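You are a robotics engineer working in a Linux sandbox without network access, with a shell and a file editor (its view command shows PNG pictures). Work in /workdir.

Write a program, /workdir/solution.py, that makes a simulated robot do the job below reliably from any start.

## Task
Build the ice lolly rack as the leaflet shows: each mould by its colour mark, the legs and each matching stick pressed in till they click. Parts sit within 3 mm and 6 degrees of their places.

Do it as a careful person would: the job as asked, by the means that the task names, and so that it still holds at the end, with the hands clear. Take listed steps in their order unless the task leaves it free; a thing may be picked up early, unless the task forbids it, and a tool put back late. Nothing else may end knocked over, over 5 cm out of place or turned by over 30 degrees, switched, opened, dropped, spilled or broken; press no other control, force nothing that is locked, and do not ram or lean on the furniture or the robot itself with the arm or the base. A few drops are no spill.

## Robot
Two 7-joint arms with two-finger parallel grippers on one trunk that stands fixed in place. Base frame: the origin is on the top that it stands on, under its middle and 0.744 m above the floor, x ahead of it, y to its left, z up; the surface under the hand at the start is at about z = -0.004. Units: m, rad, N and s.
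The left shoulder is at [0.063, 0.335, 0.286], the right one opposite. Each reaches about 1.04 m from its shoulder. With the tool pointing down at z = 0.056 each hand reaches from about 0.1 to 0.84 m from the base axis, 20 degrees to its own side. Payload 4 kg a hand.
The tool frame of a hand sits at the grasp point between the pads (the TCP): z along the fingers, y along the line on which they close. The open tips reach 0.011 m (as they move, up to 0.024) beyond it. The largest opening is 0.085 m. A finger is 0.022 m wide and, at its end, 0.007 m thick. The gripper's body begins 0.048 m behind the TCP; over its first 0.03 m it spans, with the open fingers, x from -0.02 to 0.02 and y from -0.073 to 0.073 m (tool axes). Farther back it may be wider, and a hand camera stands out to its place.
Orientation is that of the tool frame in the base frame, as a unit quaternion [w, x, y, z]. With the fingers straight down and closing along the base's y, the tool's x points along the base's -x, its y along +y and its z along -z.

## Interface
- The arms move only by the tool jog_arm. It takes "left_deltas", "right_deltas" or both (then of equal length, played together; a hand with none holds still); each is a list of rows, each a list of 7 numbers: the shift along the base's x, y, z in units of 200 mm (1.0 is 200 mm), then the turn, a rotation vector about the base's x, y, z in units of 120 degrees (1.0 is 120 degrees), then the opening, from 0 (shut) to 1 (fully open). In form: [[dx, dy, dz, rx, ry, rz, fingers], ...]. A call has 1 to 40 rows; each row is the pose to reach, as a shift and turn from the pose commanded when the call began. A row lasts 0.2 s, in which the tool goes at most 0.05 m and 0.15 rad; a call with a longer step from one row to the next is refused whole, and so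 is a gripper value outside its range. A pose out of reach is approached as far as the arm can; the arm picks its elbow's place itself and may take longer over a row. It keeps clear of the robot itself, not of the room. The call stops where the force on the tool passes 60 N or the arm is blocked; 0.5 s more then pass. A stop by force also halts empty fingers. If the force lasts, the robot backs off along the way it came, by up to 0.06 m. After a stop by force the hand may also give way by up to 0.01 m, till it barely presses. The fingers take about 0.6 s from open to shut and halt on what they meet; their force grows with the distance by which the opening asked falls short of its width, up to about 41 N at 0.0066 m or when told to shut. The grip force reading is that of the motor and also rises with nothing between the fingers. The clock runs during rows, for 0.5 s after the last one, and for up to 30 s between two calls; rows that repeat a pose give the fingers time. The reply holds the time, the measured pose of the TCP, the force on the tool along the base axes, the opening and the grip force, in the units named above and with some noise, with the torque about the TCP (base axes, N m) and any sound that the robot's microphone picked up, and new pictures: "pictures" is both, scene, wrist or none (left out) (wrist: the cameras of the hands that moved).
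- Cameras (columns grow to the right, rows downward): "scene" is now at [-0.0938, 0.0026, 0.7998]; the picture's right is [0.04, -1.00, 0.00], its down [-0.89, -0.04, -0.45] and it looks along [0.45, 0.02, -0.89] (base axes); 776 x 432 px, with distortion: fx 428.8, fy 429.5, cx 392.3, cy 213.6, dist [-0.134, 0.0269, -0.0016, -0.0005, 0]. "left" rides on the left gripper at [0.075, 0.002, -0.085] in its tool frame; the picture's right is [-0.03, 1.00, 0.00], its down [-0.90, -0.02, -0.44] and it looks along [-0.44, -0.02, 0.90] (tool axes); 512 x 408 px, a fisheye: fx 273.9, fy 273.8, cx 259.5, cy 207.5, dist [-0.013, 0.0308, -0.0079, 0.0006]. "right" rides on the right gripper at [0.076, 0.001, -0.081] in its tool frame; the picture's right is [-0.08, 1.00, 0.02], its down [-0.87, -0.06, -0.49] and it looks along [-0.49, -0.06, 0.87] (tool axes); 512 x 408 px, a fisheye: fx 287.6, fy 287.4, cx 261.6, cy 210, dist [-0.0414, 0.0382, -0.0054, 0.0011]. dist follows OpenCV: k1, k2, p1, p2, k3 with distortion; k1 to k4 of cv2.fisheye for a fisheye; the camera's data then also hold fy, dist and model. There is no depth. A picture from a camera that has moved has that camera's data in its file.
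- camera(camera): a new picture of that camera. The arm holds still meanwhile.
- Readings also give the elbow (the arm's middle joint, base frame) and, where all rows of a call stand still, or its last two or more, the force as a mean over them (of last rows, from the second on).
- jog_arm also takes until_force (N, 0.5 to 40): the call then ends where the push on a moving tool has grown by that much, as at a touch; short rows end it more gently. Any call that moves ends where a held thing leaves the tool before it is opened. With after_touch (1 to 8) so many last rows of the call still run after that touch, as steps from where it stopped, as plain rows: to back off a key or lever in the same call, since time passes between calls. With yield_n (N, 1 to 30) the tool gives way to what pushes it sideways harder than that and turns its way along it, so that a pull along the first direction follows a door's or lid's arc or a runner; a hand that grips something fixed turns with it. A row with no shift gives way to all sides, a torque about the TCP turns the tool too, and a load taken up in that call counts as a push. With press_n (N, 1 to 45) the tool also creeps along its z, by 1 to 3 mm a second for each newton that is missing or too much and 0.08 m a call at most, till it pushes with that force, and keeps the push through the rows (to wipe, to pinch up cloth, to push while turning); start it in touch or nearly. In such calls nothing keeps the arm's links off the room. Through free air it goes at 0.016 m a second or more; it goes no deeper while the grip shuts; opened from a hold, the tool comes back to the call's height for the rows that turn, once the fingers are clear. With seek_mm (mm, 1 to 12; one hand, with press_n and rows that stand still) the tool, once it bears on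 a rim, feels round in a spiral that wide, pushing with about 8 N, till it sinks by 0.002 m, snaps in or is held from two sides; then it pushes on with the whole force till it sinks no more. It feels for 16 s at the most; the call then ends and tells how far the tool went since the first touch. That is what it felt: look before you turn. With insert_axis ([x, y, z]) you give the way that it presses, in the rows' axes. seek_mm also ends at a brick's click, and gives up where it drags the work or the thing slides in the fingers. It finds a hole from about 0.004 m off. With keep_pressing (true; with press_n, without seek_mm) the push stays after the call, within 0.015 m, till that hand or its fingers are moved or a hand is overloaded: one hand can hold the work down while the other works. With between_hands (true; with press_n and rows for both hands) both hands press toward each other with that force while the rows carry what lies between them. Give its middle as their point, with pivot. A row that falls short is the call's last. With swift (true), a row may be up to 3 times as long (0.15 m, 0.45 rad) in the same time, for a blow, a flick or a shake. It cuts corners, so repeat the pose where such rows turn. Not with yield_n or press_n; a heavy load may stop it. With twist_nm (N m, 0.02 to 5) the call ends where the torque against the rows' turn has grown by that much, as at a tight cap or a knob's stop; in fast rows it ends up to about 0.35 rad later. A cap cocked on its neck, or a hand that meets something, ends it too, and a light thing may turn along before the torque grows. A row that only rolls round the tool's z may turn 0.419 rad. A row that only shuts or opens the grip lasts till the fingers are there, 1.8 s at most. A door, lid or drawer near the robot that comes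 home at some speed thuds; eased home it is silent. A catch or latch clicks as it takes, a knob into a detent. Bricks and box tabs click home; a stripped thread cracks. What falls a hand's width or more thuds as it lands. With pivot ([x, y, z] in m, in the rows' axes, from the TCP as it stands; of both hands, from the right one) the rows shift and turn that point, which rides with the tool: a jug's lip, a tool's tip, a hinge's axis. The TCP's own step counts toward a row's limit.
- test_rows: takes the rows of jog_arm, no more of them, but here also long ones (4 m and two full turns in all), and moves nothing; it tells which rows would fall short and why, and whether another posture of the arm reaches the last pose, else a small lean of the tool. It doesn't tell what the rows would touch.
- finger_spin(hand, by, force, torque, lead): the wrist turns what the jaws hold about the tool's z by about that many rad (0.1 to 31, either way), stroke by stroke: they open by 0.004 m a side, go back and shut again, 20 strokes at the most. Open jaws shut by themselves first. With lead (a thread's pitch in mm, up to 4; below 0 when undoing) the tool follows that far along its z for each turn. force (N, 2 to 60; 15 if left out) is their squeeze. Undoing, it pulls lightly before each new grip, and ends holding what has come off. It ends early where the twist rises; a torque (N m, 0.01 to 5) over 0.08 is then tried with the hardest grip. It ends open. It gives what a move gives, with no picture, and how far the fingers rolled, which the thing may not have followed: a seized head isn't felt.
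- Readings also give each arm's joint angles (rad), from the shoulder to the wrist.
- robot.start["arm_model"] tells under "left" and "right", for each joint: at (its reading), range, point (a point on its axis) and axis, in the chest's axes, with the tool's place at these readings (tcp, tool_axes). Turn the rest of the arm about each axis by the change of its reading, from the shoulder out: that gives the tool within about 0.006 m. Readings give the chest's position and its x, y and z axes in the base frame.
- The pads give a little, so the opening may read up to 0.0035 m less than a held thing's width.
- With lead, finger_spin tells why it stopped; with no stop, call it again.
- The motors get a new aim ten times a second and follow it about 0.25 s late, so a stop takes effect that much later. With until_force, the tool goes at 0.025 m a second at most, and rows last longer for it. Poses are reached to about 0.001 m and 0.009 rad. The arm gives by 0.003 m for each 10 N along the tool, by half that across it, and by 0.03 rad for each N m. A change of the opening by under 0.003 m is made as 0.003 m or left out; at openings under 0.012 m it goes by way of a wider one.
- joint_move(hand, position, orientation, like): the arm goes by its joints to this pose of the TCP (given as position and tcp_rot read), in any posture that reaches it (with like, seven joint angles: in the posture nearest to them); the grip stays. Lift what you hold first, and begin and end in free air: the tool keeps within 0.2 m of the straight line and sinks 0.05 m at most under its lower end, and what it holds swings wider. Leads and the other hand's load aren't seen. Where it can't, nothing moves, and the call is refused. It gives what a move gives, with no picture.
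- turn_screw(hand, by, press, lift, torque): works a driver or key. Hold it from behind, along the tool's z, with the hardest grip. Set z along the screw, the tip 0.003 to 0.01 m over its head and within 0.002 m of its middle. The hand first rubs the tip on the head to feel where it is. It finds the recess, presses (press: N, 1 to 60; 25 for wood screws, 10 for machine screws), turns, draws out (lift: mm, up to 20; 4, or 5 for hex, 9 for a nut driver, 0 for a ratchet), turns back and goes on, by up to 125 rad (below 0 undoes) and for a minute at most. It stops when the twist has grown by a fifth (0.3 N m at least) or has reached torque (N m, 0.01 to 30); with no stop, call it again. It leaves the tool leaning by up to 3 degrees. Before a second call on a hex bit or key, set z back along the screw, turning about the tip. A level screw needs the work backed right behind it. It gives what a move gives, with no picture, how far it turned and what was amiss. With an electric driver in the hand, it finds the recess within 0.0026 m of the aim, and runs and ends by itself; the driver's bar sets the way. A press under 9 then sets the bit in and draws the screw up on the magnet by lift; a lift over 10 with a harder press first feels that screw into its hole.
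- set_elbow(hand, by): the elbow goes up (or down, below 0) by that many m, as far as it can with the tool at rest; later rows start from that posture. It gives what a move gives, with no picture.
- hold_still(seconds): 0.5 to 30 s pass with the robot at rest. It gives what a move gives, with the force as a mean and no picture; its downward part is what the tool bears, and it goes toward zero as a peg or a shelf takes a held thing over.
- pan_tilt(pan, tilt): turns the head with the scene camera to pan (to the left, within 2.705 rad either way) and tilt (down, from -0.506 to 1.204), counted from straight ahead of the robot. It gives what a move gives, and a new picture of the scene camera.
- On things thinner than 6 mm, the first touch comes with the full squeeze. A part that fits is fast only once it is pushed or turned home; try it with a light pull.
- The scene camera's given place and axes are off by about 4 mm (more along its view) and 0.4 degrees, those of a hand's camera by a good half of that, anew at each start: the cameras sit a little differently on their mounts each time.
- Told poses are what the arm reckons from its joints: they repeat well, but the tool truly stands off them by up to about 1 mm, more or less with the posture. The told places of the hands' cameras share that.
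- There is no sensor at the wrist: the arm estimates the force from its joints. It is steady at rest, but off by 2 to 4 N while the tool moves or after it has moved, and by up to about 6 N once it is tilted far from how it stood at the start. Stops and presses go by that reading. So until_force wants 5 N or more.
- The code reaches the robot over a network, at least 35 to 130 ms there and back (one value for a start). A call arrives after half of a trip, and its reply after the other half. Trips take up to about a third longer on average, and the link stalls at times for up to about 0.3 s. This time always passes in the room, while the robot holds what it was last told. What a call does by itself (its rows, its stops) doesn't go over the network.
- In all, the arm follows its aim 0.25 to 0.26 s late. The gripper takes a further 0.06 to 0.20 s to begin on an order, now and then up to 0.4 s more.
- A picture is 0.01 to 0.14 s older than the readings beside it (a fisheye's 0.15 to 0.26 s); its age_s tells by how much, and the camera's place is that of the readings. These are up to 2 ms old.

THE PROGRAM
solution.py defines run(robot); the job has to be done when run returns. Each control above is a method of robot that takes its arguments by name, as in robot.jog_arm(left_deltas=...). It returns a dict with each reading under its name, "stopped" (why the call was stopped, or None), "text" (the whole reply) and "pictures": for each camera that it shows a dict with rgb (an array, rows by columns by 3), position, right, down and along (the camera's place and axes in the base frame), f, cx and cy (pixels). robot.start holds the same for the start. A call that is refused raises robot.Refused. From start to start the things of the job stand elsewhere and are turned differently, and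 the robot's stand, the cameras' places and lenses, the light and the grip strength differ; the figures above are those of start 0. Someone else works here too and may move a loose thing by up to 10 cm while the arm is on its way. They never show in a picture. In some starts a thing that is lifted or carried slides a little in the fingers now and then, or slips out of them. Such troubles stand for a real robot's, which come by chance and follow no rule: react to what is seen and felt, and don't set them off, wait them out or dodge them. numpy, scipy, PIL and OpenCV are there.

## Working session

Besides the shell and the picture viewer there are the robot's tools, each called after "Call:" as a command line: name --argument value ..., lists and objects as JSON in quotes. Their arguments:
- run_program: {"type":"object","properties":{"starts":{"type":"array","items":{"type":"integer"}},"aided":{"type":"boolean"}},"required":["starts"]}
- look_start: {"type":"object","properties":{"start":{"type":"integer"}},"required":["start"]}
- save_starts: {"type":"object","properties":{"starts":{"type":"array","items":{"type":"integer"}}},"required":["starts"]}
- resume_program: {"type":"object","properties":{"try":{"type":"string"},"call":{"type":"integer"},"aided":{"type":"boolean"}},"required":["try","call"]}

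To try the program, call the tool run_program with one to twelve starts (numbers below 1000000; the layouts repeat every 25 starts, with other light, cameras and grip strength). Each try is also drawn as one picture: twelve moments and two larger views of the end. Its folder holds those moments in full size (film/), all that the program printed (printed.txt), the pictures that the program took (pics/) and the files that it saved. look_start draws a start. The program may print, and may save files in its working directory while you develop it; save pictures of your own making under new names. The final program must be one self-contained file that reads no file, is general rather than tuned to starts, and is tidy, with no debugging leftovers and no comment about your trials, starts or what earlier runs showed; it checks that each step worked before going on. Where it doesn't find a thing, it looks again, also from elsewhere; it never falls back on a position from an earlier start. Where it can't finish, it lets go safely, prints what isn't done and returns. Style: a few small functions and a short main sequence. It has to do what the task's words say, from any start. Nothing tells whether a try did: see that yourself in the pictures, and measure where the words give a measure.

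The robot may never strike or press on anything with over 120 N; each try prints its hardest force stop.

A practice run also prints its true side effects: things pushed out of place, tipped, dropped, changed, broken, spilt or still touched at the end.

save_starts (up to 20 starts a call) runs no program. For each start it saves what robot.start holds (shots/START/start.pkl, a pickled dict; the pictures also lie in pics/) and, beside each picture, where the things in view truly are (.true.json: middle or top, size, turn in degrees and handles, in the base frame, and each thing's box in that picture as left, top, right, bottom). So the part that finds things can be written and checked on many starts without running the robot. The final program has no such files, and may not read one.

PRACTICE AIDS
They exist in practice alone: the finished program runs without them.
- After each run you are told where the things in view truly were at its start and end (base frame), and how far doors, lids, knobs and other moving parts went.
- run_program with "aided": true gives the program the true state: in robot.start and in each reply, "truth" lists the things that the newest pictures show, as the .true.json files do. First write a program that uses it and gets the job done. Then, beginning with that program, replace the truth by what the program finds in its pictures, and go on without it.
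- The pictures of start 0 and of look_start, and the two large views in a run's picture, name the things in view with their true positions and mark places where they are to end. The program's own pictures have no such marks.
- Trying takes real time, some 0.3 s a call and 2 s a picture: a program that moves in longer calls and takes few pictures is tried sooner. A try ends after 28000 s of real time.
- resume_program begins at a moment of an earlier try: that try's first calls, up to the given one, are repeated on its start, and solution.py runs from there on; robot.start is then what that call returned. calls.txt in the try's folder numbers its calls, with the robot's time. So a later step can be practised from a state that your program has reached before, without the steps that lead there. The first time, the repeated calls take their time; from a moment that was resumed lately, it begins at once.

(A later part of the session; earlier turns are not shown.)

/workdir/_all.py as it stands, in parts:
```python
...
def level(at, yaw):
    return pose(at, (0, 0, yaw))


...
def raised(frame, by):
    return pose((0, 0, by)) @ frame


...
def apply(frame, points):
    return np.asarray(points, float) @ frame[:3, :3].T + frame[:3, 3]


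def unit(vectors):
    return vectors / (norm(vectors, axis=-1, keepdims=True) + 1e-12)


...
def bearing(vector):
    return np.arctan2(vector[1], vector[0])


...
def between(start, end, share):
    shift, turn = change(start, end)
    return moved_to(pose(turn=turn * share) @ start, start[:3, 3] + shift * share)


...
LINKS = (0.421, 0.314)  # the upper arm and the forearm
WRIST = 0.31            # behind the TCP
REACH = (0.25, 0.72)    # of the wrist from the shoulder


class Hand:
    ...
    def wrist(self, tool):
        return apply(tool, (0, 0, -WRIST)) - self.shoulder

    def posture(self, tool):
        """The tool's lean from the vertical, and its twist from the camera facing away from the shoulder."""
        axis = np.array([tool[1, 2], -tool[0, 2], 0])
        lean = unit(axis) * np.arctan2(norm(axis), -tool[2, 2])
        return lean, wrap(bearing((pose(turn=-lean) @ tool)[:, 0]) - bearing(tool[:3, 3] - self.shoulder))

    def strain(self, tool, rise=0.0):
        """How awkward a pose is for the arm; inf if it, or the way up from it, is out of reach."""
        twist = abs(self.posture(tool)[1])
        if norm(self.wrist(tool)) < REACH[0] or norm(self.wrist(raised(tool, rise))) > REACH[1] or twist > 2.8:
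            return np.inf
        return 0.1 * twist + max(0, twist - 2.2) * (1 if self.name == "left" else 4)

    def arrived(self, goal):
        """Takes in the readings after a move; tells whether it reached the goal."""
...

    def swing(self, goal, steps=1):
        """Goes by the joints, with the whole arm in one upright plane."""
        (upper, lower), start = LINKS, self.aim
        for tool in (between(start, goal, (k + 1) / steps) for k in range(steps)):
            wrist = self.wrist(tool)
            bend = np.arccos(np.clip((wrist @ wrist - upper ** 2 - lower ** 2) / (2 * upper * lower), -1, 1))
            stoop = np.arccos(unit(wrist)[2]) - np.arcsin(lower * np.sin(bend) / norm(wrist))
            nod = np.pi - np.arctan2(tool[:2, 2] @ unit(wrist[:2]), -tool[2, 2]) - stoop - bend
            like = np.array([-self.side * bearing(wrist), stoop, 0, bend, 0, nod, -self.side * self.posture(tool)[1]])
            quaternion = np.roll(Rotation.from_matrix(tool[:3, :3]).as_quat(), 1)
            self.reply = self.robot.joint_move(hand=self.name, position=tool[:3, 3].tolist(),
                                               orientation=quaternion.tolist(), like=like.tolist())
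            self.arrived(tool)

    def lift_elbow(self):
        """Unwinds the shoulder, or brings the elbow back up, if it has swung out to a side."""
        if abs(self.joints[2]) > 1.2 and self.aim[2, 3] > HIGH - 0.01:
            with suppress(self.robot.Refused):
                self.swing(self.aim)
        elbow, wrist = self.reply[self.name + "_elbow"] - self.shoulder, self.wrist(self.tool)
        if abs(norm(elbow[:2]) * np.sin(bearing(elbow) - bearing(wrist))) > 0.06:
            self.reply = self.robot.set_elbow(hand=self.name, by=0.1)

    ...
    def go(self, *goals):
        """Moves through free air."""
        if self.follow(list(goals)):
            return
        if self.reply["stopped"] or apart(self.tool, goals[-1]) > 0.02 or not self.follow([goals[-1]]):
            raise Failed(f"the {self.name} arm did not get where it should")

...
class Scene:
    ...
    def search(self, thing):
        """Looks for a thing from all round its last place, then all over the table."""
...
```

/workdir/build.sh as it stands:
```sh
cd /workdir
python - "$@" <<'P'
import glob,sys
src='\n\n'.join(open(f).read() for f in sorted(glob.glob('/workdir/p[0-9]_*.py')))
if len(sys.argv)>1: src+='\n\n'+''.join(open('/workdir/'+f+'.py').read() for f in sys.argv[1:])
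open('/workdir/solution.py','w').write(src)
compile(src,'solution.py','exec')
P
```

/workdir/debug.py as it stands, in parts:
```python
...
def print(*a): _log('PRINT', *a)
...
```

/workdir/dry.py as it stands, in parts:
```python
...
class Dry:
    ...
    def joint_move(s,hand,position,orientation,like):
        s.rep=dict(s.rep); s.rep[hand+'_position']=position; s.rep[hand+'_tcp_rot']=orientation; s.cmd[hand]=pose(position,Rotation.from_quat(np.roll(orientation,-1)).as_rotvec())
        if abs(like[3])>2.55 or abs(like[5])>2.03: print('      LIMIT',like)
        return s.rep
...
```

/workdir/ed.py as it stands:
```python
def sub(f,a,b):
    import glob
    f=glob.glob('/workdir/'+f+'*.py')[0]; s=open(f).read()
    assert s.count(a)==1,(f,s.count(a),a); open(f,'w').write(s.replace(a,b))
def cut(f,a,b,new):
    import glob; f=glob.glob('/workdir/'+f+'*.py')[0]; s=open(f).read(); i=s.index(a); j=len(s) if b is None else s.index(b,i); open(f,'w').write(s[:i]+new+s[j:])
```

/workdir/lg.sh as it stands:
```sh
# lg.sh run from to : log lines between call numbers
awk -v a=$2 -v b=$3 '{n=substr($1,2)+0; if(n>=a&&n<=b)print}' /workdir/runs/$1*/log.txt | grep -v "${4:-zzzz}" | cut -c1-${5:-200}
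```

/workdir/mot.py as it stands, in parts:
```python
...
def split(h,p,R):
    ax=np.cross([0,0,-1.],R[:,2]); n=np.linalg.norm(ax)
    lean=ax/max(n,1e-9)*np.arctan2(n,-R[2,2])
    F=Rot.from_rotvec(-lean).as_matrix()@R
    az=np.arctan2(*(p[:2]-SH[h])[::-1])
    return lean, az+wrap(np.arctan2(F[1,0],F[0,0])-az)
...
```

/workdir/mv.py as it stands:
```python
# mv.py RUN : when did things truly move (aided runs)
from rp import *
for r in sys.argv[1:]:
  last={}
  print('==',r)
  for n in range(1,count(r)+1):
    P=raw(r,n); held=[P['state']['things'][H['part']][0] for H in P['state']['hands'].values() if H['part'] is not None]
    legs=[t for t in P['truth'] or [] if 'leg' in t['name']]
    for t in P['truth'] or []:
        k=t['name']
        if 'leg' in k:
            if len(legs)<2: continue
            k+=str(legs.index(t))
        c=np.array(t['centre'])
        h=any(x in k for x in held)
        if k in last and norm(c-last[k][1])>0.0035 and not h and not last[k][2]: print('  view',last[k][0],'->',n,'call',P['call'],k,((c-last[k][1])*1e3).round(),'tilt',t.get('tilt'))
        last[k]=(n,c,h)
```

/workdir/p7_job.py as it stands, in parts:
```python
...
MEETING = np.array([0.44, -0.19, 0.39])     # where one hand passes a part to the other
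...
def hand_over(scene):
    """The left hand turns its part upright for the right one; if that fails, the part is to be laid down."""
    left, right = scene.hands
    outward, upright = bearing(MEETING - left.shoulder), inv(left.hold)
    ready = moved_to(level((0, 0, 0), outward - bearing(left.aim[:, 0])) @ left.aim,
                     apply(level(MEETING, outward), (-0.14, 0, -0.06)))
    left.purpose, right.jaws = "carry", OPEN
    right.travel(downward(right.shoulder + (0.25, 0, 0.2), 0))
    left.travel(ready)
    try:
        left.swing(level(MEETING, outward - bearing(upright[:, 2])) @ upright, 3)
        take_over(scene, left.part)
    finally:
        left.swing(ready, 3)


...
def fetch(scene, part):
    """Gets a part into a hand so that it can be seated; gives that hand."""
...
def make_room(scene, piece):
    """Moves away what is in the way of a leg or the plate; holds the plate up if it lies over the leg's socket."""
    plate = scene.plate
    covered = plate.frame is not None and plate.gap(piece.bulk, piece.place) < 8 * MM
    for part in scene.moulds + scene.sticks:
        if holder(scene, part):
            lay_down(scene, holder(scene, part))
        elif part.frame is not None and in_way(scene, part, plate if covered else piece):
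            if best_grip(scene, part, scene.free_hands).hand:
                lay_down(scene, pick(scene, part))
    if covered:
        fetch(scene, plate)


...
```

View /workdir/v/m.png

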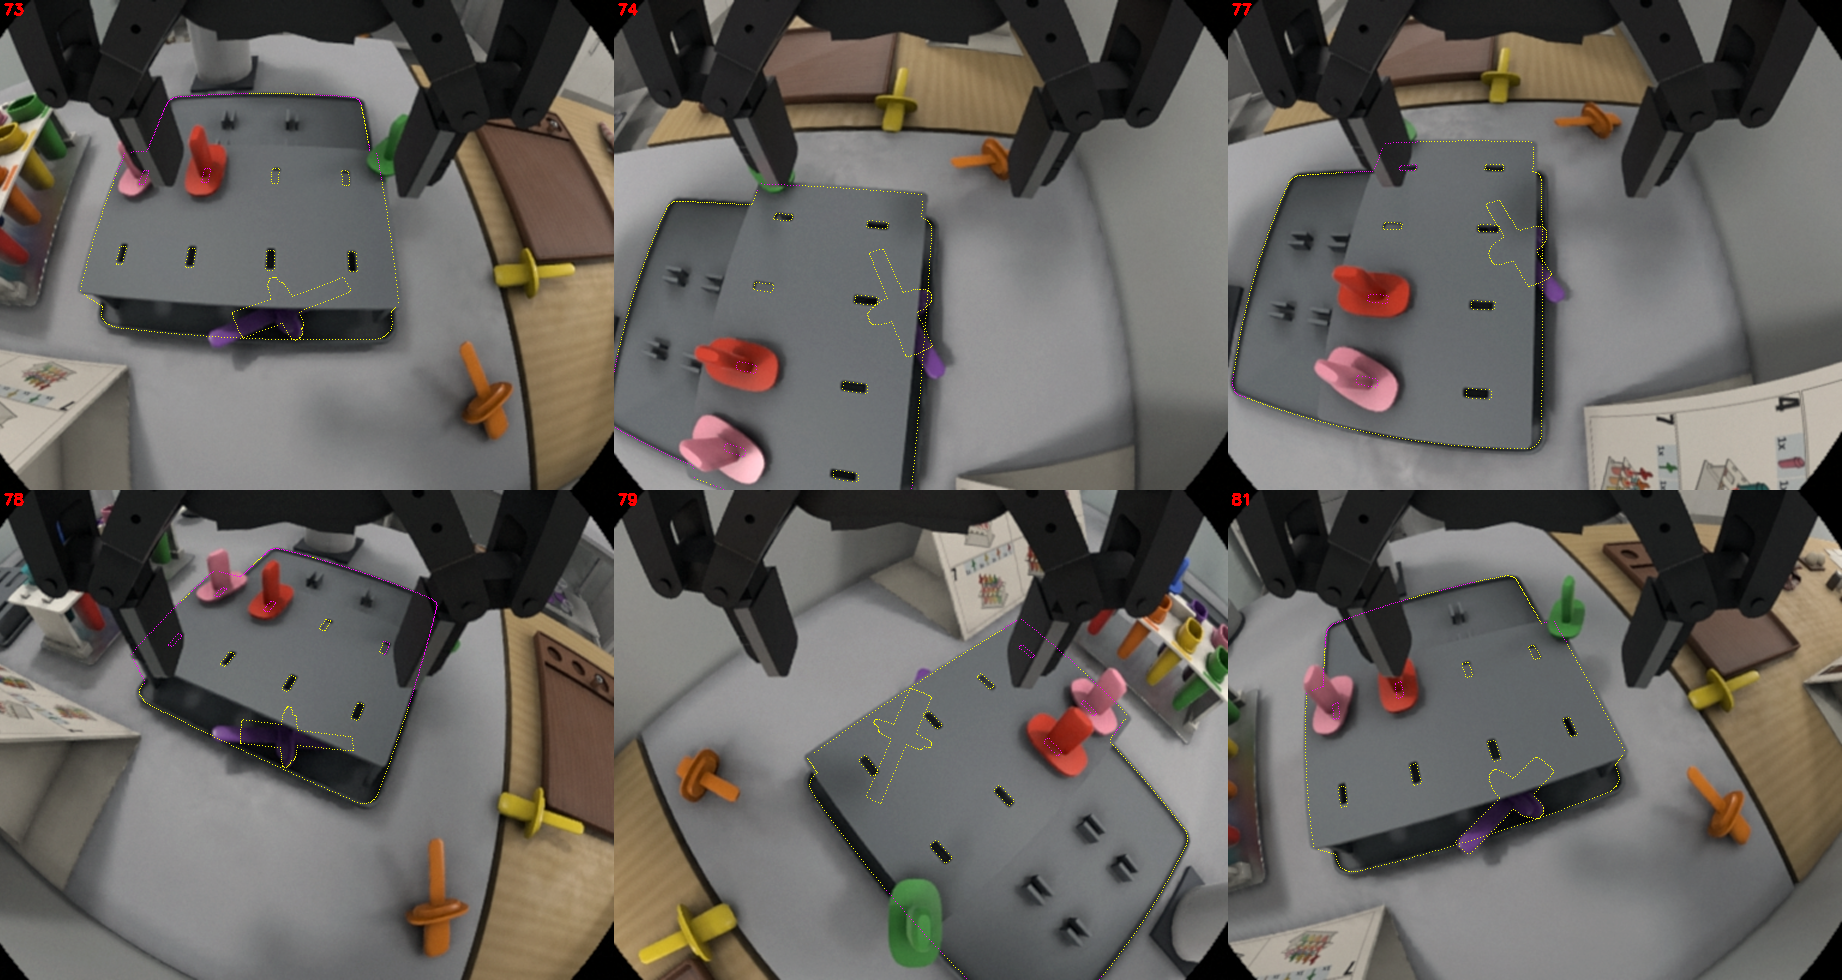

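```bash
cd /workdir && sh lg.sh 019_start108 655 731 'set_elbow' 190 | grep -v SHORT; sh lg.sh 019_start115 80 135 'set_elbow' 190 | grep 'pink stick\|view\|TOUCH\|PRINT'
```

```text
[656 1404]   view 105 left (349.0,392.9,211.9 yaw -111.4 tilt 179.8)
[659 1410]   view 106 left (431.8,452.9,211.6 yaw 3.0 tilt 180.0)
[663 1418]   view 107 left (343.5,502.4,211.9 yaw 117.6 tilt 179.9)
[663 1418]   recognise red stick  sup 0.17 seen 52 (382.3,375.1,74.3 yaw -161.8 tilt 3.0) err [  4.8  19.5 -60.7] dyaw 0.2 truetilt 65 age 0 0.4s
[663 1418]   recognise red stick FALLEN sup 0.26 seen 71 (363.7,377.0,138.7 yaw -84.3 tilt 8.4) err [-11.9  21.7   3.8] dyaw -12.3 truetilt 65 age 0 14.3s
[663 1418]   grip red stick left (358.9,374.6,174.5 yaw 95.7 tilt 171.6) w 10.9 cost 1.12 crowd 0.91 seat at [-0. -0. 12.] 0.1s
[667 1440]    left {'until_force': 8} pos [0.3594, 0.3744, 0.1743] F [-3.0, -0.6, -0.6] open 0.0205 heard None None
[669 1443] PRINT the fingers missed the red stick; trying again
[670 1444] BUILD_IN red stick
[670 1444]   grip red stick left (358.9,374.6,174.5 yaw -84.3 tilt 171.6) w 10.9 cost 1.13 crowd 0.91 seat at [ 0. -0. 12.] 0.1s
[672 1450]   view 108 left (364.0,376.7,211.8 yaw 1.9 tilt 179.7)
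[675 1456]   view 109 left (364.1,377.1,211.8 yaw -84.2 tilt 179.7)
[675 1456]   fit inspect red stick sup 0.18 seen 95 moved [-1.5  2.7  0.2] [  0.   -0.  -11.1] err [-13.2  24.1   4. ] dyaw -23.4 truetilt 65 age 0
[678 1459]   view 110 left (358.8,317.1,211.6 yaw -94.3 tilt 179.9)
[681 1466]   view 111 left (420.3,398.2,212.1 yaw 20.1 tilt 180.0)
[684 1472]   view 112 left (321.2,419.8,212.1 yaw 134.7 tilt 179.9)
[684 1472]   recognise red stick  sup 0.10 seen 104 (341.8,349.4,75.2 yaw 25.8 tilt 0.8) err [-35.1  -6.8 -59.8] dyaw 7.8 truetilt 65 age 0 0.4s
[684 1472]   recognise red stick FALLEN sup 0.48 seen 155 (374.6,365.4,129.4 yaw 15.8 tilt 62.6) err [0.4 0.  0.3] dyaw -2.2 truetilt 65 age 0 14.4s
[684 1472]   grip red stick left (387.9,321.5,125.3 yaw 106.9 tilt 154.8) w 14.8 cost 0.75 crowd 0.00 pass at [ -0.   6. -44.] 0.2s
[688 1494] PRINT the left arm did not get where it should; trying again
[690 1496] BUILD_IN red stick
[690 1496]   grip red stick left (385.8,328.6,127.1 yaw 106.9 tilt 154.8) w 14.8 cost 0.82 crowd 0.00 pass at [ -0.   8. -36.] 0.2s
[692 1501]   view 113 left (375.0,365.5,211.2 yaw 27.7 tilt 179.9)
[695 1507]   view 114 left (374.5,365.5,211.8 yaw 113.7 tilt 179.9)
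[695 1507]   fit inspect red stick sup 0.59 seen 137 moved [-0.3 -0.5  0.4] [-0.4  1.7  0.1] err [-0.1 -0.5  1.7] dyaw -1.2 truetilt 65 age 0
[695 1507]   grip red stick left (384.9,327.9,127.5 yaw 106.1 tilt 154.8) w 14.7 cost 0.83 crowd 0.00 pass at [ -0.   8. -36.] 0.2s
[699 1514]    left {'until_force': 8} pos [0.3848, 0.3286, 0.1697] F [-2.5, -0.3, 2.3] open 0.0253 heard None TOUCH
[699 1514] PRINT something is in the way to the red stick; trying again
[700 1515] BUILD_IN red stick
[700 1515]   grip red stick left (388.2,316.4,125.5 yaw 106.1 tilt 142.2) w 14.7 cost 0.85 crowd 0.00 pass at [ -0.   4. -42.] 0.2s
[702 1521]   view 115 left (374.1,364.6,211.8 yaw 29.1 tilt 179.7)
[705 1527]   view 116 left (374.6,364.9,212.0 yaw 114.9 tilt 179.8)
[705 1527]   fit inspect red stick sup 0.56 seen 136 moved [-0.3  0.3  0. ] [-0.   0.5 -0.1] err [-0.4 -0.2  1.7] dyaw -0.2 truetilt 65 age 0
[705 1527]   grip red stick left (387.6,316.7,125.4 yaw 105.8 tilt 142.2) w 14.7 cost 0.85 crowd 0.00 pass at [  0.   4. -42.] 0.2s
[709 1534] PRINT the left arm did not get where it should; trying again
[711 1536] BUILD_IN red stick
[711 1536]   grip red stick left (388.4,313.9,125.8 yaw 105.8 tilt 154.8) w 14.7 cost 0.91 crowd 0.00 pass at [  0.   3. -50.] 0.2s
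[713 1542]   view 117 left (373.5,365.6,212.2 yaw 29.0 tilt 179.7)
[716 1548]   view 118 left (374.1,365.2,211.6 yaw 115.1 tilt 179.9)
[716 1548]   fit inspect red stick sup 0.53 seen 133 moved [-0.7  2.1 -0.7] [ 0.4  0.4 -0.9] err [-0.3 -0.1  1.8] dyaw -0.1 truetilt 64 age 0
[716 1548]   grip red stick left (384.1,325.8,124.1 yaw 104.7 tilt 142.2) w 14.7 cost 0.93 crowd 0.00 pass at [  0.   8. -36.] 0.2s
[720 1555]    left {'until_force': 8} pos [0.3842, 0.326, 0.1693] F [-4.7, 1.2, 2.1] open 0.0243 heard None TOUCH
[720 1555] PRINT something is in the way to the red stick; trying again
[721 1556] BUILD_IN red stick
[721 1556]   grip red stick left (386.7,315.9,124.5 yaw 104.7 tilt 154.8) w 14.7 cost 0.94 crowd 0.00 pass at [  0.   3. -50.] 0.2s
[722 1562]    left {} pos [0.3727, 0.3672, 0.2118] F [-1.2, -0.6, 0.2] open 0.0851 heard thud None
[723 1562]   view 119 left (372.8,367.2,211.9 yaw 28.6 tilt 179.8)
[726 1568]   view 120 left (373.4,367.3,211.5 yaw 114.1 tilt 179.7)
[726 1568]   fit inspect red stick sup 0.53 seen 130 moved [-0.5  2.5 -1.7] [ 1.9  0.  -1.6] err [-0.1 -0.5  1.8] dyaw 0.3 truetilt 62 age 0
[726 1568]   grip red stick left (384.2,321.4,120.6 yaw 103.4 tilt 142.2) w 14.7 cost 0.84 crowd 0.00 pass at [ -0.   5. -43.] 0.2s
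[730 1575]    left {'until_force': 8} pos [0.3833, 0.3229, 0.1637] F [-3.7, 2.2, 3.9] open 0.0243 heard None TOUCH
[730 1575] PRINT stopped, as something is in the way to the red stick; not built in: red stick, orange stick, yellow stick, green stick
[731 1577] END
[83 197]   grip pink stick left (308.6,254.5,52.5 yaw -86.1 tilt 180.0) w 13.2 cost 3.09 crowd 1.95 pass at [ -0.  -3. -56.] 1.1s
[83 197]   grip pink stick left (308.6,254.5,52.5 yaw -86.1 tilt 180.0) w 13.2 cost 3.09 crowd 1.95 pass at [ -0.  -3. -56.] 1.1s
[85 202]   view 21 left (311.8,200.8,213.8 yaw -10.3 tilt 179.9)
[88 208]   view 22 left (312.2,200.8,214.3 yaw -95.9 tilt 179.9)
[88 208]   fit inspect pink stick sup 0.78 seen 131 moved [0.4 0.2 0.1] [1.8 1.1 0.2] err [0.1 1.  1.9] dyaw -0.1 truetilt 106 age 1
[88 208]   grip pink stick left (309.1,254.1,54.4 yaw -86.2 tilt 180.0) w 13.2 cost 1.89 crowd 0.75 pass at [  0.  -3. -55.] 0.3s
[94 220] PRINT the fingers missed the pink stick; trying again
[95 222]   grip pink stick left (309.1,254.1,54.4 yaw -86.2 tilt 180.0) w 13.2 cost 2.89 crowd 0.75 pass at [  0.  -3. -55.] 0.8s
[95 222]   grip pink stick left (309.1,254.1,54.4 yaw -86.2 tilt 180.0) w 13.2 cost 2.89 crowd 0.75 pass at [  0.  -3. -55.] 0.7s
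[97 228]   view 23 left (312.2,200.7,214.6 yaw -10.2 tilt 179.7)
[100 234]   view 24 left (312.7,201.1,213.9 yaw -96.2 tilt 179.9)
[100 234]   fit inspect pink stick sup 0.76 seen 131 moved [-0.2  0.   0.1] [ 0.3  0.8 -0.6] err [0. 1. 2.] dyaw -0.7 truetilt 106 age 3
[100 234]   grip pink stick left (310.0,248.8,53.0 yaw -87.0 tilt 180.0) w 13.2 cost 2.67 crowd 1.61 pass at [  0.  -3. -50.] 0.6s
[106 245] PRINT the fingers missed the pink stick; trying again
[107 247]   grip pink stick left (309.7,254.1,54.8 yaw -87.0 tilt 180.0) w 13.2 cost 2.70 crowd 0.56 pass at [  0.  -3. -55.] 0.6s
[107 247]   grip pink stick left (309.7,254.1,54.8 yaw -87.0 tilt 180.0) w 13.2 cost 2.70 crowd 0.56 pass at [  0.  -3. -55.] 0.6s
[109 253]   view 25 left (312.0,201.1,214.8 yaw -11.1 tilt 179.9)
[112 259]   view 26 left (312.6,201.0,214.6 yaw -97.1 tilt 179.8)
[112 259]   fit inspect pink stick sup 0.83 seen 130 moved [-11.4  -0.2  -0.2] [-0.5 -0.6 14.4] err [-13.7   0.4   1.8] dyaw 13.7 truetilt 106 age 5
[112 259]   grip pink stick left (290.9,232.9,41.5 yaw -72.4 tilt 180.0) w 13.2 cost 0.09 crowd 0.00 pass at [  0.  -9. -33.] 0.2s
[117 269]   grasped pink stick 0.0132 expected 0.0132
[129 293]   view 27 left (534.9,690.2,214.5 yaw -59.6 tilt 179.7)
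[132 300]   view 28 left (501.5,765.4,213.9 yaw 55.1 tilt 179.7)
[135 306]   view 29 left (471.7,754.9,214.9 yaw 169.4 tilt 179.9)
[135 306]   recognise pink stick  sup 0.74 seen 137 (531.8,745.4,15.6 yaw 130.8 tilt 107.2) err [212.6 530.2   1.5] dyaw 36.8 truetilt 106 age 8 0.3s
```

```bash
cd /workdir && grep -n 'red stick' runs/019_start108/log.txt | head -8 | cut -c1-170; python mv.py 019_start108 | head -40; python rp.py 019_start108 1.0 3 9 10 105 112 114 119
```

```text
59:[57 119]   recognise red stick  sup 0.76 seen 89 (371.6,449.1,75.6 yaw 21.6 tilt 0.3) err [-0.4  0.  -0.4] dyaw 0.6 truetilt 0 age 0 15.9s
495:[646 1382] BUILD_IN red stick
496:[646 1382]   grip red stick left (371.4,449.2,111.8 yaw 21.6 tilt 179.7) w 10.9 cost 0.06 crowd 0.00 seat at [-0. -0. 12.] 0.0s
499:[652 1396]   fit inspect red stick sup 0.00 seen 72 moved [0. 0. 0.] [0. 0. 0.] err [ -5.4  93.  -59.4] dyaw 3.6 truetilt 65 age 0
504:[663 1418]   recognise red stick  sup 0.17 seen 52 (382.3,375.1,74.3 yaw -161.8 tilt 3.0) err [  4.8  19.5 -60.7] dyaw 0.2 truetilt 65 age 0 0.4s
505:[663 1418]   recognise red stick FALLEN sup 0.26 seen 71 (363.7,377.0,138.7 yaw -84.3 tilt 8.4) err [-11.9  21.7   3.8] dyaw -12.3 truetilt 65 age 0 14.3s
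506:[663 1418]   grip red stick left (358.9,374.6,174.5 yaw 95.7 tilt 171.6) w 10.9 cost 1.12 crowd 0.91 seat at [-0. -0. 12.] 0.1s
508:[669 1443] PRINT the fingers missed the red stick; trying again
== 019_start108
  view 60 -> 61 call 322 teal stick [-252.  243.    0.] tilt 106
  view 65 -> 66 call 361 teal stick [-2. -4.  0.] tilt 106
  view 95 -> 96 call 597 red mould [ 2. -4.  0.] tilt 0
  view 95 -> 96 call 597 green mould [ 2. -3.  0.] tilt 0
  view 95 -> 96 call 597 teal mould [3. 6. 7.] tilt 18
  view 95 -> 96 call 597 blue mould [ 2. -3.  0.] tilt 0
  view 95 -> 96 call 597 purple mould [ 2. -3.  0.] tilt 0
  view 95 -> 96 call 597 pink mould [ 3. -2.  0.] tilt 0
  view 95 -> 96 call 597 red stick [  6. -94.  59.] tilt 65
  view 95 -> 96 call 597 orange stick [-135.  389.  -49.] tilt 106
  view 95 -> 96 call 597 green stick [ 20. -79.  96.] tilt 65
  view 95 -> 96 call 597 teal stick [ 2. -7.  5.] tilt 18
  view 118 -> 119 call 723 red stick [-1.  3. -2.] tilt 62
  view 118 -> 119 call 723 green stick [-269.  404. -142.] tilt 106
```

View /workdir/v/m.png

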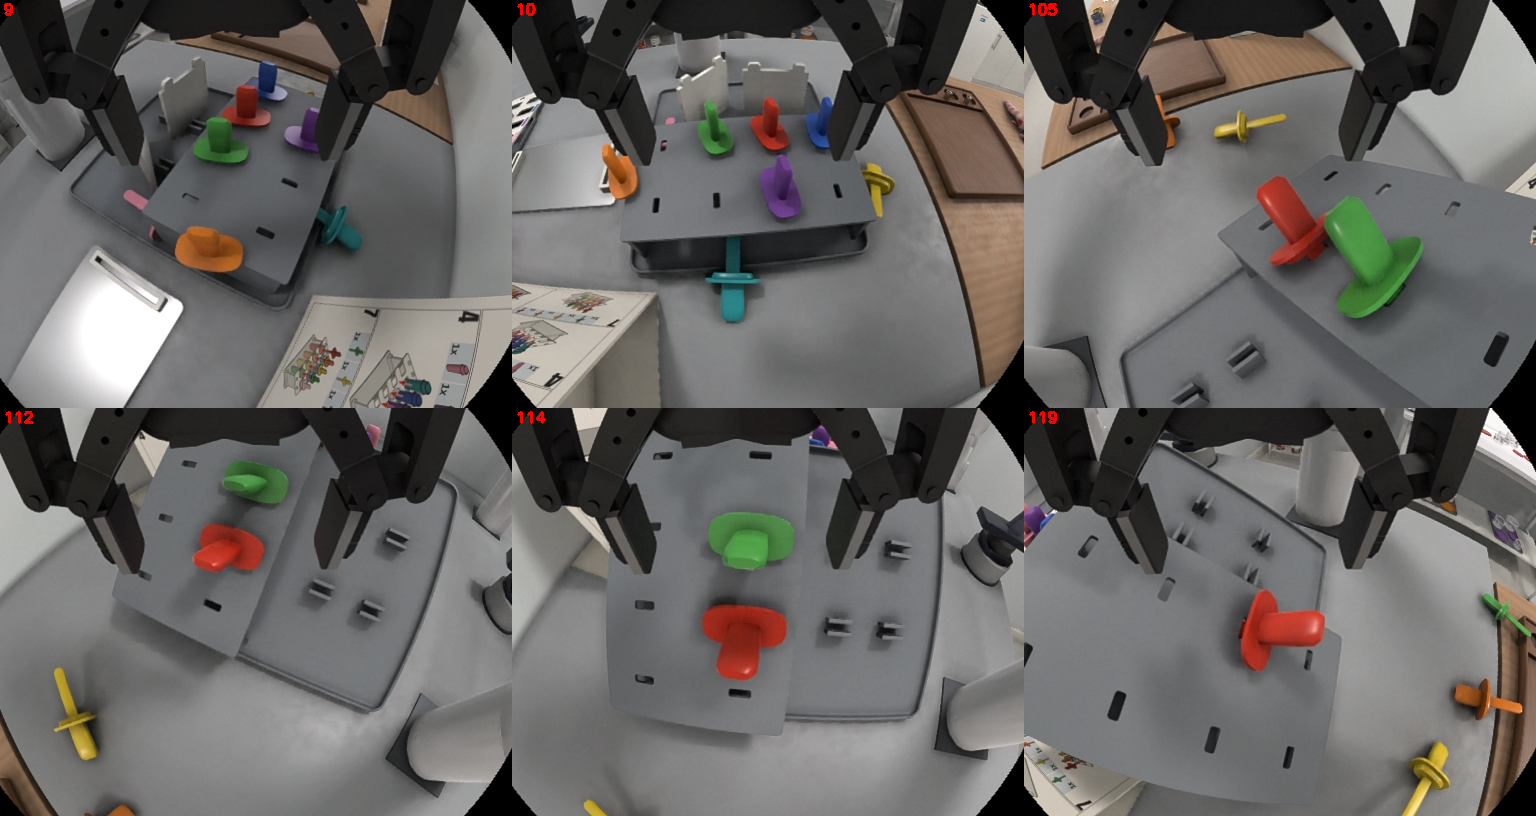

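```bash
cd /workdir && sh lg.sh 019_start108 570 600 'zzz' 210; python rp.py 019_start108 1.3 3 94 95 96 "pink stick" "stick stand"
```

```text
[572 1199] BUILD_IN pink stick
[572 1199]   grip pink stick left (305.3,307.2,40.7 yaw -2.7 tilt 180.0) w 23.1 cost 2.57 crowd 0.00 carry at [  0. -10.  38.] 0.3s
[574 1204]   view 94 left (344.0,305.1,211.3 yaw -88.1 tilt 179.9)
[577 1210]   view 95 left (344.3,305.5,211.4 yaw -2.1 tilt 179.7)
[577 1210]   fit inspect pink stick sup 0.32 seen 85 moved [-3.  -1.1 -0.6] [-0.1 -0.2  5.3] 
[577 1210]   grip pink stick left (310.5,302.9,38.4 yaw 2.6 tilt 180.0) w 23.1 cost 2.50 crowd 0.00 carry at [  0. -10.  30.] 0.2s
[581 1218]    left {'until_force': 8} pos [0.3102, 0.3028, 0.0386] F [-2.1, 0.5, -0.2] open 0.0336 heard None None
[582 1220]   grasped pink stick 0.0144 expected 0.0231
[583 1227]    left {'until_force': 10} pos [0.2793, 0.3006, 0.0492] F [-2.0, 1.0, -1.0] open 0.0144 heard None None
[584 1228]    set_elbow left [0.332, 0.5871, 0.479] -> [0.2931, 0.529, 0.575] [ 0.4  0.3 -0.1] None
[586 1234]    set_elbow left [0.2159, 0.5491, 0.61] -> [0.142, 0.3992, 0.6929] [-0.7  0.6 -0.2] None
[587 1235] LAY_DOWN left
[588 1237]    set_elbow left [-0.0179, 0.2459, 0.691] -> [-0.0201, 0.2799, 0.696] [ 0.5  0.3 -0.1] None
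[591 1246]    left {'until_force': 8} pos [0.2946, 0.6237, 0.0406] F [-1.8, -0.8, 0.9] open 0.0038 heard None TOUCH
[597 1259]   view 96 left (307.5,594.2,211.7 yaw -47.8 tilt 179.7)
[598 1261]    set_elbow left [0.0848, 0.4471, 0.6893] -> [0.1131, 0.4169, 0.6939] [0.  0.  0.1] None
```

View /workdir/v/m.png

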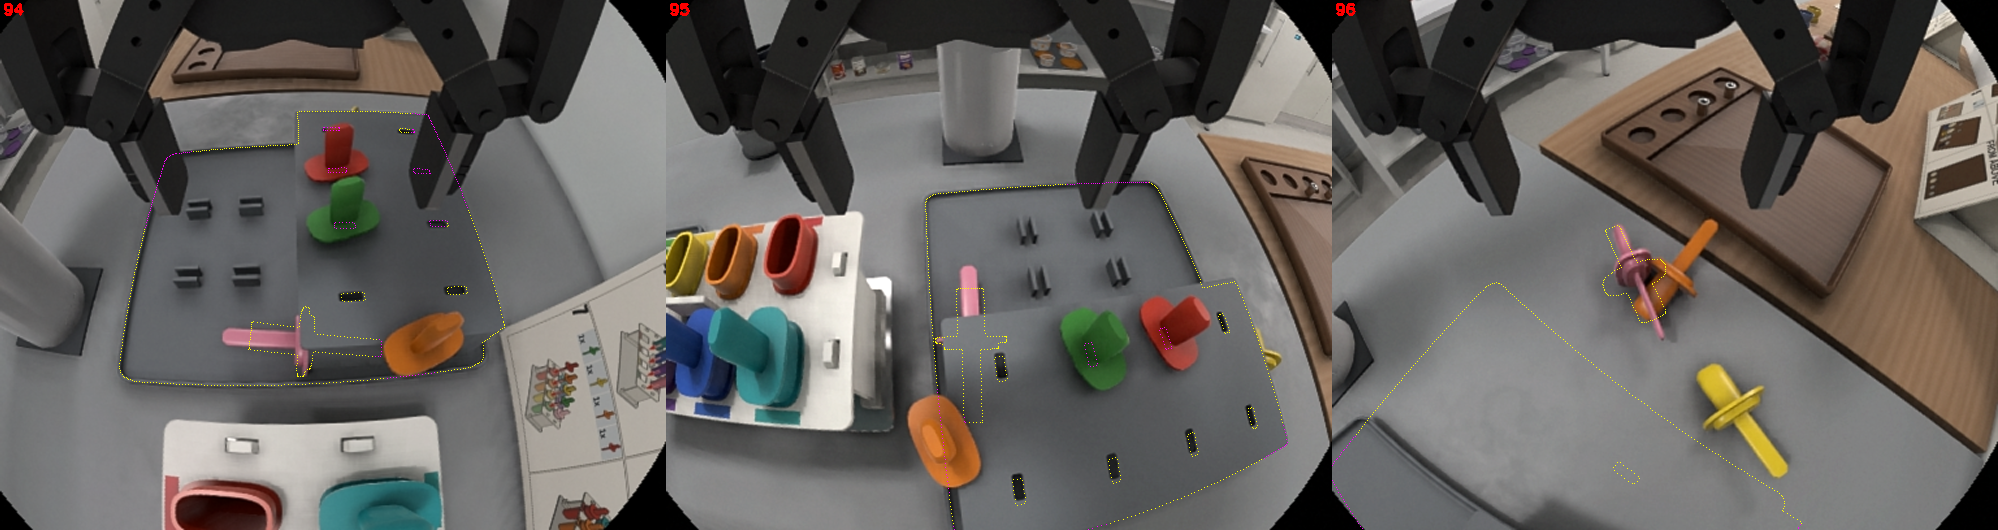

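```bash
cd /workdir
cat t19.py; python t19.py 019 | cut -c1-200 | head -50
```

```text
import re,glob,sys,numpy as np
np.set_printoptions(suppress=True,precision=1)
for d in sorted(glob.glob(f'/workdir/runs/{sys.argv[1]}*')):
    R={}
    for l in open(d+'/log.txt'):
        m=re.search(r'view \d+ (\w+) .*yaw (\S+)',l)
        if m: h,yaw=m[1],np.radians(float(m[2]))
        if 'calib' in l: print('   ',l.strip())
        m=re.search(r'fit (\w+) .*?(leg|plate|mould|stick) sup (\S+) .*err \[(.*?)\].*truetilt (\S+) age 0',l)
        if m and float(m[3])>.25:
            e=np.array(m[4].split(),float)
            if abs(e).max()<8: R.setdefault((h,m[1],m[2]),[]).append([e[0]*np.cos(yaw)+e[1]*np.sin(yaw),-e[0]*np.sin(yaw)+e[1]*np.cos(yaw),e[2]])
    print(d[-12:])
    for k,v in sorted(R.items()):
        if len(v)>1: print('  ',*k,len(v),np.mean(v,0),np.std(v,0))
    [8 14] calib left [0.4593 0.5489 0.0839]
    [15 30] calib right [5.2439 1.2311 2.0691]
019_start105
   right inspect mould 8 [-0.3  0.7  0.8] [0.4 0.3 0.3]
   right line_up mould 8 [-1.  -0.  -0.6] [1.3 0.2 1.4]
   right line_up plate 9 [-1.4  0.4 -1.7] [0.5 0.5 0.4]
   right sits_well mould 8 [-1.5  0.1 -0.6] [0.3 0.3 0. ]
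   right sits_well plate 8 [-1.7  0.3 -1.8] [0.4 0.3 0. ]
    [9 23] calib left [ 1.2095 -2.4587 -2.8545]
    [14 32] calib right [ 2.8639 -0.1507  1.1425]
019_start106
   left inspect stick 2 [-0.4 -0.2 -0.7] [0.2 0.1 0.2]
   left line_up mould 2 [-0.3  0.5 -0.4] [0.3 0.  0. ]
   right inspect mould 8 [-0.2  0.   1.9] [0.5 0.3 0.2]
   right line_up mould 8 [-0.3  0.2  0.9] [0.5 0.3 0.4]
   right line_up plate 9 [-0.4  0.3 -1.7] [0.3 0.4 0.8]
   right sits_well mould 8 [-1.4  0.5 -0.4] [0.2 0.3 0. ]
   right sits_well plate 8 [-0.5  0.6 -2. ] [0.4 0.7 0. ]
    [8 19] calib left [1.037  0.3992 2.4992]
    [13 29] calib right [-2.1094 -0.8394  2.8594]
019_start107
   left line_up mould 2 [-1.1 -0.1  0.3] [0.2 0.  0. ]
   right inspect mould 8 [-0.4  0.1  3. ] [0.4 0.4 0.5]
   right line_up mould 8 [ 0.5 -0.1  1.9] [0.3 0.3 0.6]
   right line_up plate 8 [-1.2  0.  -0.4] [0.1 0.2 0. ]
   right sits_well mould 8 [-1.2  0.5  0.3] [0.3 0.1 0. ]
   right sits_well plate 8 [-1.3 -0.  -0.4] [0.1 0.1 0. ]
    [10 22] calib left [ 1.0857 -3.2505 -1.2276]
    [15 31] calib right [ 1.0059 -2.7653  2.0274]
019_start108
   left inspect leg 2 [-0.   0.6  1.9] [0.2 0.3 0.1]
   left inspect stick 10 [-0.3  0.6  2.2] [0.4 0.5 0.5]
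   left line_up leg 2 [-0.7 -0.1  1.9] [0.2 0.1 0.2]
   left line_up mould 2 [-1.3  0.3  0.1] [0.  0.1 0. ]
   right inspect mould 8 [-0.1  0.6  3.1] [0.4 0.4 0.4]
   right line_up mould 10 [-0.3  0.7  1.8] [0.6 0.4 0.9]
   right line_up plate 9 [-1.1  0.8 -0.9] [0.4 0.8 0.4]
   right sits_well mould 8 [-1.8  0.8  0.1] [0.4 0.2 0. ]
   right sits_well plate 8 [-1.3  0.7 -1. ] [0.4 0.5 0. ]
    [11 23] calib left [-0.9294 -0.6609  1.5268]
    [16 33] calib right [-0.4175 -1.1642  4.6197]
019_start109
   left inspect leg 2 [-0.   0.7  1.4] [0.  0.4 0. ]
   left inspect stick 2 [ 0.4  1.1 -0.2] [0.1 0.5 0. ]
   left line_up leg 2 [ 0.2 -0.1  2. ] [0.1 0.1 0.4]
   left line_up mould 2 [-0.6  0.4 -1.3] [0.4 0.4 0. ]
   right inspect mould 8 [-0.5  0.3  2.9] [0.3 0.4 0.4]
   right line_up mould 9 [0.1 0.4 1.2] [1.  0.4 1. ]
   right line_up plate 8 [-2.4  0.6 -2.3] [0.2 0.4 0. ]
   right sits_well mould 8 [-2.   0.4 -1.3] [0.4 0.3 0. ]
```

```bash
cd /workdir && python - <<'E'
import re,glob,numpy as np
for d in sorted(glob.glob('/workdir/runs/01[89]_*')):
    cur=''
    for l in open(d+'/log.txt'):
        if 'BUILD_IN' in l: cur=l.split('BUILD_IN ')[1].strip()
        m=re.search(r'fit line_up (.*?) sup (\S+) .*moved \[(.*?)\].*err \[(.*?)\].*truetilt (\S+) age 0',l)
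        if m and m[1]==cur:
            e=np.array(m[4].split(),float); mv=np.array(m[3].split(),float)
            if '114' not in d and (abs(e).max()>4 or abs(mv).max()>2.5 or float(m[5])>1.5): print(d[-12:],l.strip()[:170])
print()
for d in sorted(glob.glob('/workdir/runs/01[89]_*')):
    cur='';S={}
    for l in open(d+'/log.txt'):
        if 'BUILD_IN' in l: cur=l.split('BUILD_IN ')[1].strip().split()[-1]; S[cur]=S.get(cur,'')+' '
        if 'seek_mm' in l: S[cur]+='s'+('!' if 'snap' in l else '')
        elif "'press_n'" in l and "': 1}" not in l: S[cur]+='p'+('!' if 'snap' in l else '')
        elif 'snap' in l: S[cur]+='!'
    print(d[-12:],S)
E
```

```text
018_start100 [162 394]   fit line_up leg sup 0.45 seen 37 moved [ 0.9  0.1 -0.1] [-0.  0.  0.] err [4.2 0.4 0.8] dyaw -0.1 truetilt 0 age 0
018_start103 [117 266]   fit line_up leg sup 0.24 seen 40 moved [ 2.9  0.1 -0.3] [-0.   0.1 -0. ] err [ 2.2 -0.5  1. ] dyaw -0.1 truetilt 0 age 0
018_start104 [291 609]   fit line_up green mould sup 0.77 seen 42 moved [-3.1  0.2  1.6] [-0.  -0.3  0. ] err [-0.5 -0.4 -0.3] dyaw -0.4 truetilt 0 age 0
018_start104 [458 955]   fit line_up red stick sup 0.46 seen 38 moved [-2.6  0.2 -0. ] [-0. -0.  0.] err [-2.6  0.4 -3.2] dyaw -1.1 truetilt 1 age 0
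019_start105 [74 181]   fit line_up leg sup 0.22 seen 39 moved [ 0.7 -0.   0.1] [-0. -0. -0.] err [0.4 0.2 4.5] dyaw -0.6 truetilt 0 age 0
019_start105 [160 363]   fit line_up plate sup 0.85 seen 351 moved [ 0.  -0.2 -3.3] [ 0.2 -0.   0. ] err [-0.7  0.4 -0.6] dyaw -0.4 truetilt 1 age 0
019_start105 [291 595]   fit line_up orange mould sup 0.65 seen 38 moved [-3.   0.2  1.6] [ 0.   0.3 -0. ] err [-3.6  0.3 -3.3] dyaw -0.4 truetilt 0 age 0

018_start100 {'leg': ' s s s s s! s!', 'plate': ' ', 'mould': '        ', 'stick': ' ppp!   pp! pp!  pp! ppp!  ppp!    pp! pp!'}
018_start101 {'leg': ' s!      '}
018_start102 {'leg': ' s! s!', 'plate': ' ', 'mould': '        ', 'stick': ' pp! pp! pp! pp! pp! ppp! pp! pp!'}
018_start103 {'leg': ' s! spp!', 'plate': ' s', 'mould': '        ', 'stick': ' p! pp! ! ppp! pp! pp! p! pp!'}
018_start104 {'leg': ' p! s!', 'plate': ' s', 'mould': '        ', 'stick': ' pp!  pp! p! pp! pp! pp! pp! pp!'}
018_start105 {}
019_start105 {'leg': ' ! s!', 'plate': ' ', 'mould': '        ', 'stick': ' pp!      '}
019_start106 {'leg': ' ! p!', 'plate': ' ', 'mould': '        ', 'stick': ' pp! pp!      '}
019_start107 {'leg': ' s! spp!', 'plate': ' s', 'mould': '        ', 'stick': ' pp! ppp!      '}
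019_start108 {'leg': ' ! !', 'plate': ' s', 'mould': '        ', 'stick': '     pp! pp! p! pp!      '}
019_start109 {'leg': ' s! s!', 'plate': ' s', 'mould': '        ', 'stick': ' pp!    pp! pp!      '}
019_start110 {'leg': ' spp! sp!', 'plate': ' ', 'mould': '        ', 'stick': ' pp! pp! pp!      '}
019_start111 {'leg': ' s! s!', 'plate': ' s', 'mould': '        ', 'stick': ' pp!     pp! p! pp! ppp! pp!      '}
019_start112 {'leg': ' sp! s!', 'plate': ' s', 'mould': '        ', 'stick': ' pp! ppp! pp!      '}
019_start113 {'leg': '      '}
019_start114 {'leg': ' s! sssppp ssppp ppp sppp sppp sppp'}
019_start115 {'leg': ' ! p!', 'plate': ' s', 'mould': '        ', 'stick': ' ppp!     pp! pp!      '}
019_start116 {'leg': ' ssppp! s!', 'plate': ' s', 'mould': '        ', 'stick': ' pp!      '}
```

```bash
cd /workdir && python - <<'E'
from ed import sub, cut
cut('p4_','    def swing(self','    def lift_elbow','''    def swing(self, tool):
        """Goes by the joints, with the whole arm in one upright plane; tells whether it could."""
        (upper, lower), wrist = LINKS, self.wrist(tool)
        bend = np.arccos(np.clip((wrist @ wrist - upper ** 2 - lower ** 2) / (2 * upper * lower), -1, 1))
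        stoop = np.arccos(unit(wrist)[2]) - np.arcsin(lower * np.sin(bend) / norm(wrist))
        nod = np.pi - np.arctan2(tool[:2, 2] @ unit(wrist[:2]), -tool[2, 2]) - stoop - bend
        like = np.array([-self.side * bearing(wrist), stoop, 0, bend, 0, nod, -self.side * self.posture(tool)[1]])
        quaternion = np.roll(Rotation.from_matrix(tool[:3, :3]).as_quat(), 1)
        try:
            self.reply = self.robot.joint_move(hand=self.name, position=tool[:3, 3].tolist(),
                                               orientation=quaternion.tolist(), like=like.tolist())
        except self.robot.Refused:
            return False
        return self.arrived(tool)

    def tip(self, goal):
        """Tips the tool far up or down, by the joints where it can, so that the wrist does not flip."""
        for tool in [between(self.aim, goal, share) for share in (0.25, 0.5, 0.75, 1)]:
            if not self.swing(tool):
                self.go(tool)

''')
sub('p4_','''            with suppress(self.robot.Refused):
                self.swing(self.aim)
''','''            self.swing(self.aim)
''')
sub('p7_','left.swing(level(MEETING, outward - bearing(upright[:, 2])) @ upright, 3)','left.tip(level(MEETING, outward - bearing(upright[:, 2])) @ upright)')
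sub('p7_','left.swing(ready, 3)','left.tip(ready)')
sub('p7_','''    if covered:
        fetch(scene, plate)''','''    if covered:
        fetch(scene, piece)
        fetch(scene, plate)''')
sub('p4_','''        twist = abs(self.posture(tool)[1])
        if norm(self.wrist(tool)) < REACH[0] or norm(self.wrist(raised(tool, rise))) > REACH[1] or twist > 2.8:
            return np.inf
''','''        twist = abs(self.posture(tool)[1])
        x, y, _ = apply(tool, ((0, 0, -WRIST), CAMERA)).T
        cramped = np.hypot(x - self.shoulder[0], np.abs(y) - abs(self.shoulder[1])).min() < COLUMN
        if cramped or twist > 2.8 or norm(self.wrist(tool)) < REACH[0] or norm(self.wrist(raised(tool, rise))) > REACH[1]:
            return np.inf
''')
sub('p4_','''REACH = (0.25, 0.72)    # of the wrist from the shoulder
''','''CAMERA = (0.07, 0, -0.1)
REACH = (0.25, 0.72)    # of the wrist from the shoulder
COLUMN = 0.15           # how near wrist and camera may come to the post of an arm
''')
E
grep -n 'covered' p7_job.py; sh build.sh debug; cat dry.py; cat off.sh
```

```text
223:    covered = plate.frame is not None and plate.gap(piece.bulk, piece.place) < 8 * MM
227:        elif part.frame is not None and in_way(scene, part, plate if covered else piece):
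230:    if covered:
# dry run of the job logic with a kinematic fake robot
from rp import *
import _all
class Dry:
    class Refused(Exception): pass
    def __init__(s,sc): s.sc=sc; s.rep=dict(Fake.start); s.cmd={h.name:h.aim for h in sc.hands}
    def joint_move(s,hand,position,orientation,like):
        s.rep=dict(s.rep); s.rep[hand+'_position']=position; s.rep[hand+'_tcp_rot']=orientation; s.cmd[hand]=pose(position,Rotation.from_quat(np.roll(orientation,-1)).as_rotvec())
        if abs(like[3])>2.55 or abs(like[5])>2.03: print('      LIMIT',like)
        return s.rep
    def set_elbow(s,**k): return s.rep
    def jog_arm(s,**k):
        n='left' if 'left_deltas' in k else 'right'; rows=np.array(k[n+'_deltas']); h=getattr(s.sc,n); assert len(rows)<=40
        Fs=[s.cmd[n]]+[moved_to(pose(turn=r[3:6]*np.radians(120))@s.cmd[n],s.cmd[n][:3,3]+r[:3]*.2) for r in rows]
        for a,b in zip(Fs,Fs[1:]):
            d,t=change(a,b); assert norm(d)<=.05 and norm(t)<=.15,(d,t)
            w=norm(h.wrist(b))
            if not .243<w<.728: print('      REACH',n,round(w,3),pf(b))
        F=s.cmd[n]=Fs[-1]; r=dict(s.rep); r[n+'_position']=F[:3,3]; r[n+'_tcp_rot']=np.roll(Rotation.from_matrix(F[:3,:3]).as_quat(),1)
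        r[n+'_opening']=max(rows[-1,6]*.085,getattr(s,'w',.005)); r[n+'_joint angles']=[0]*6+[-h.side*h.posture(F)[1]]; r['stopped']=None; r['heard']='snap'; r[n+'_elbow']=h.shoulder; s.rep=r; return r
def dry(r,verbose=False):
    sc=pickle.load(open(f'sv/{r}.pkl','rb')); rb=Dry(sc)
    for h in sc.hands: h.robot=rb
    Hand.look=lambda s:None; Scene.check=lambda *a:True; Scene.search=lambda *a:None; Scene.survey=lambda s:None
    S=_all.Scene; mk=lambda robot:sc; mk.survey=S.survey; _all.Scene=mk
    g0=_all.grasp; l0=_all.lay_down
    def grasp(part,g):
        c=crowding(sc,g.tool,g.width)
        if verbose or g.cost>1 or g.purpose=='carry': print('  ',part.name,g.hand.name,g.purpose,pf(g.tool),f'w {g.width*1e3:.0f} cost {g.cost:.2f} crowd {c:.2f} twist {g.hand.posture(g.tool)[1]:.1f} at',(apply(inv(part.frame)@g.tool,(0,0,.024))*1e3).round(),'rack',sum(p.built for p in sc.parts))
        rb.w=g.width; g0(part,g)
    def lay(scene,hand):
        p=hand.part; l0(scene,hand); print('     laid',pf(p.frame),'gap %.0f'%(1e3*min(p.bulk.gap(t.bulk,inv(p.frame)@t.frame) for t in sc.others(p)+[replace(sc.site,frame=sc.site.place)])))
    _all.grasp=grasp; _all.lay_down=lay; print(r,sc.middle); _all.run(rb); _all.Scene=S; _all.grasp=g0; _all.lay_down=l0
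if __name__=='__main__':
    for r in sys.argv[1:]: dry(r)
# off.sh script starts... : runs script on two cores
s=$1; shift; a=""; b=""; k=0; for x in "$@"; do if [ $((k%2)) = 0 ]; then a="$a $x"; else b="$b $x"; fi; k=$((k+1)); done
python -c "import dev"; (OMP_NUM_THREADS=1 python $s $a > a.txt 2>&1 & OMP_NUM_THREADS=1 python $s $b > b.txt 2>&1; wait); for f in a.txt b.txt; do if grep -q Traceback $f; then tail -7 $f; else grep -v REACH $f; fi; done
```

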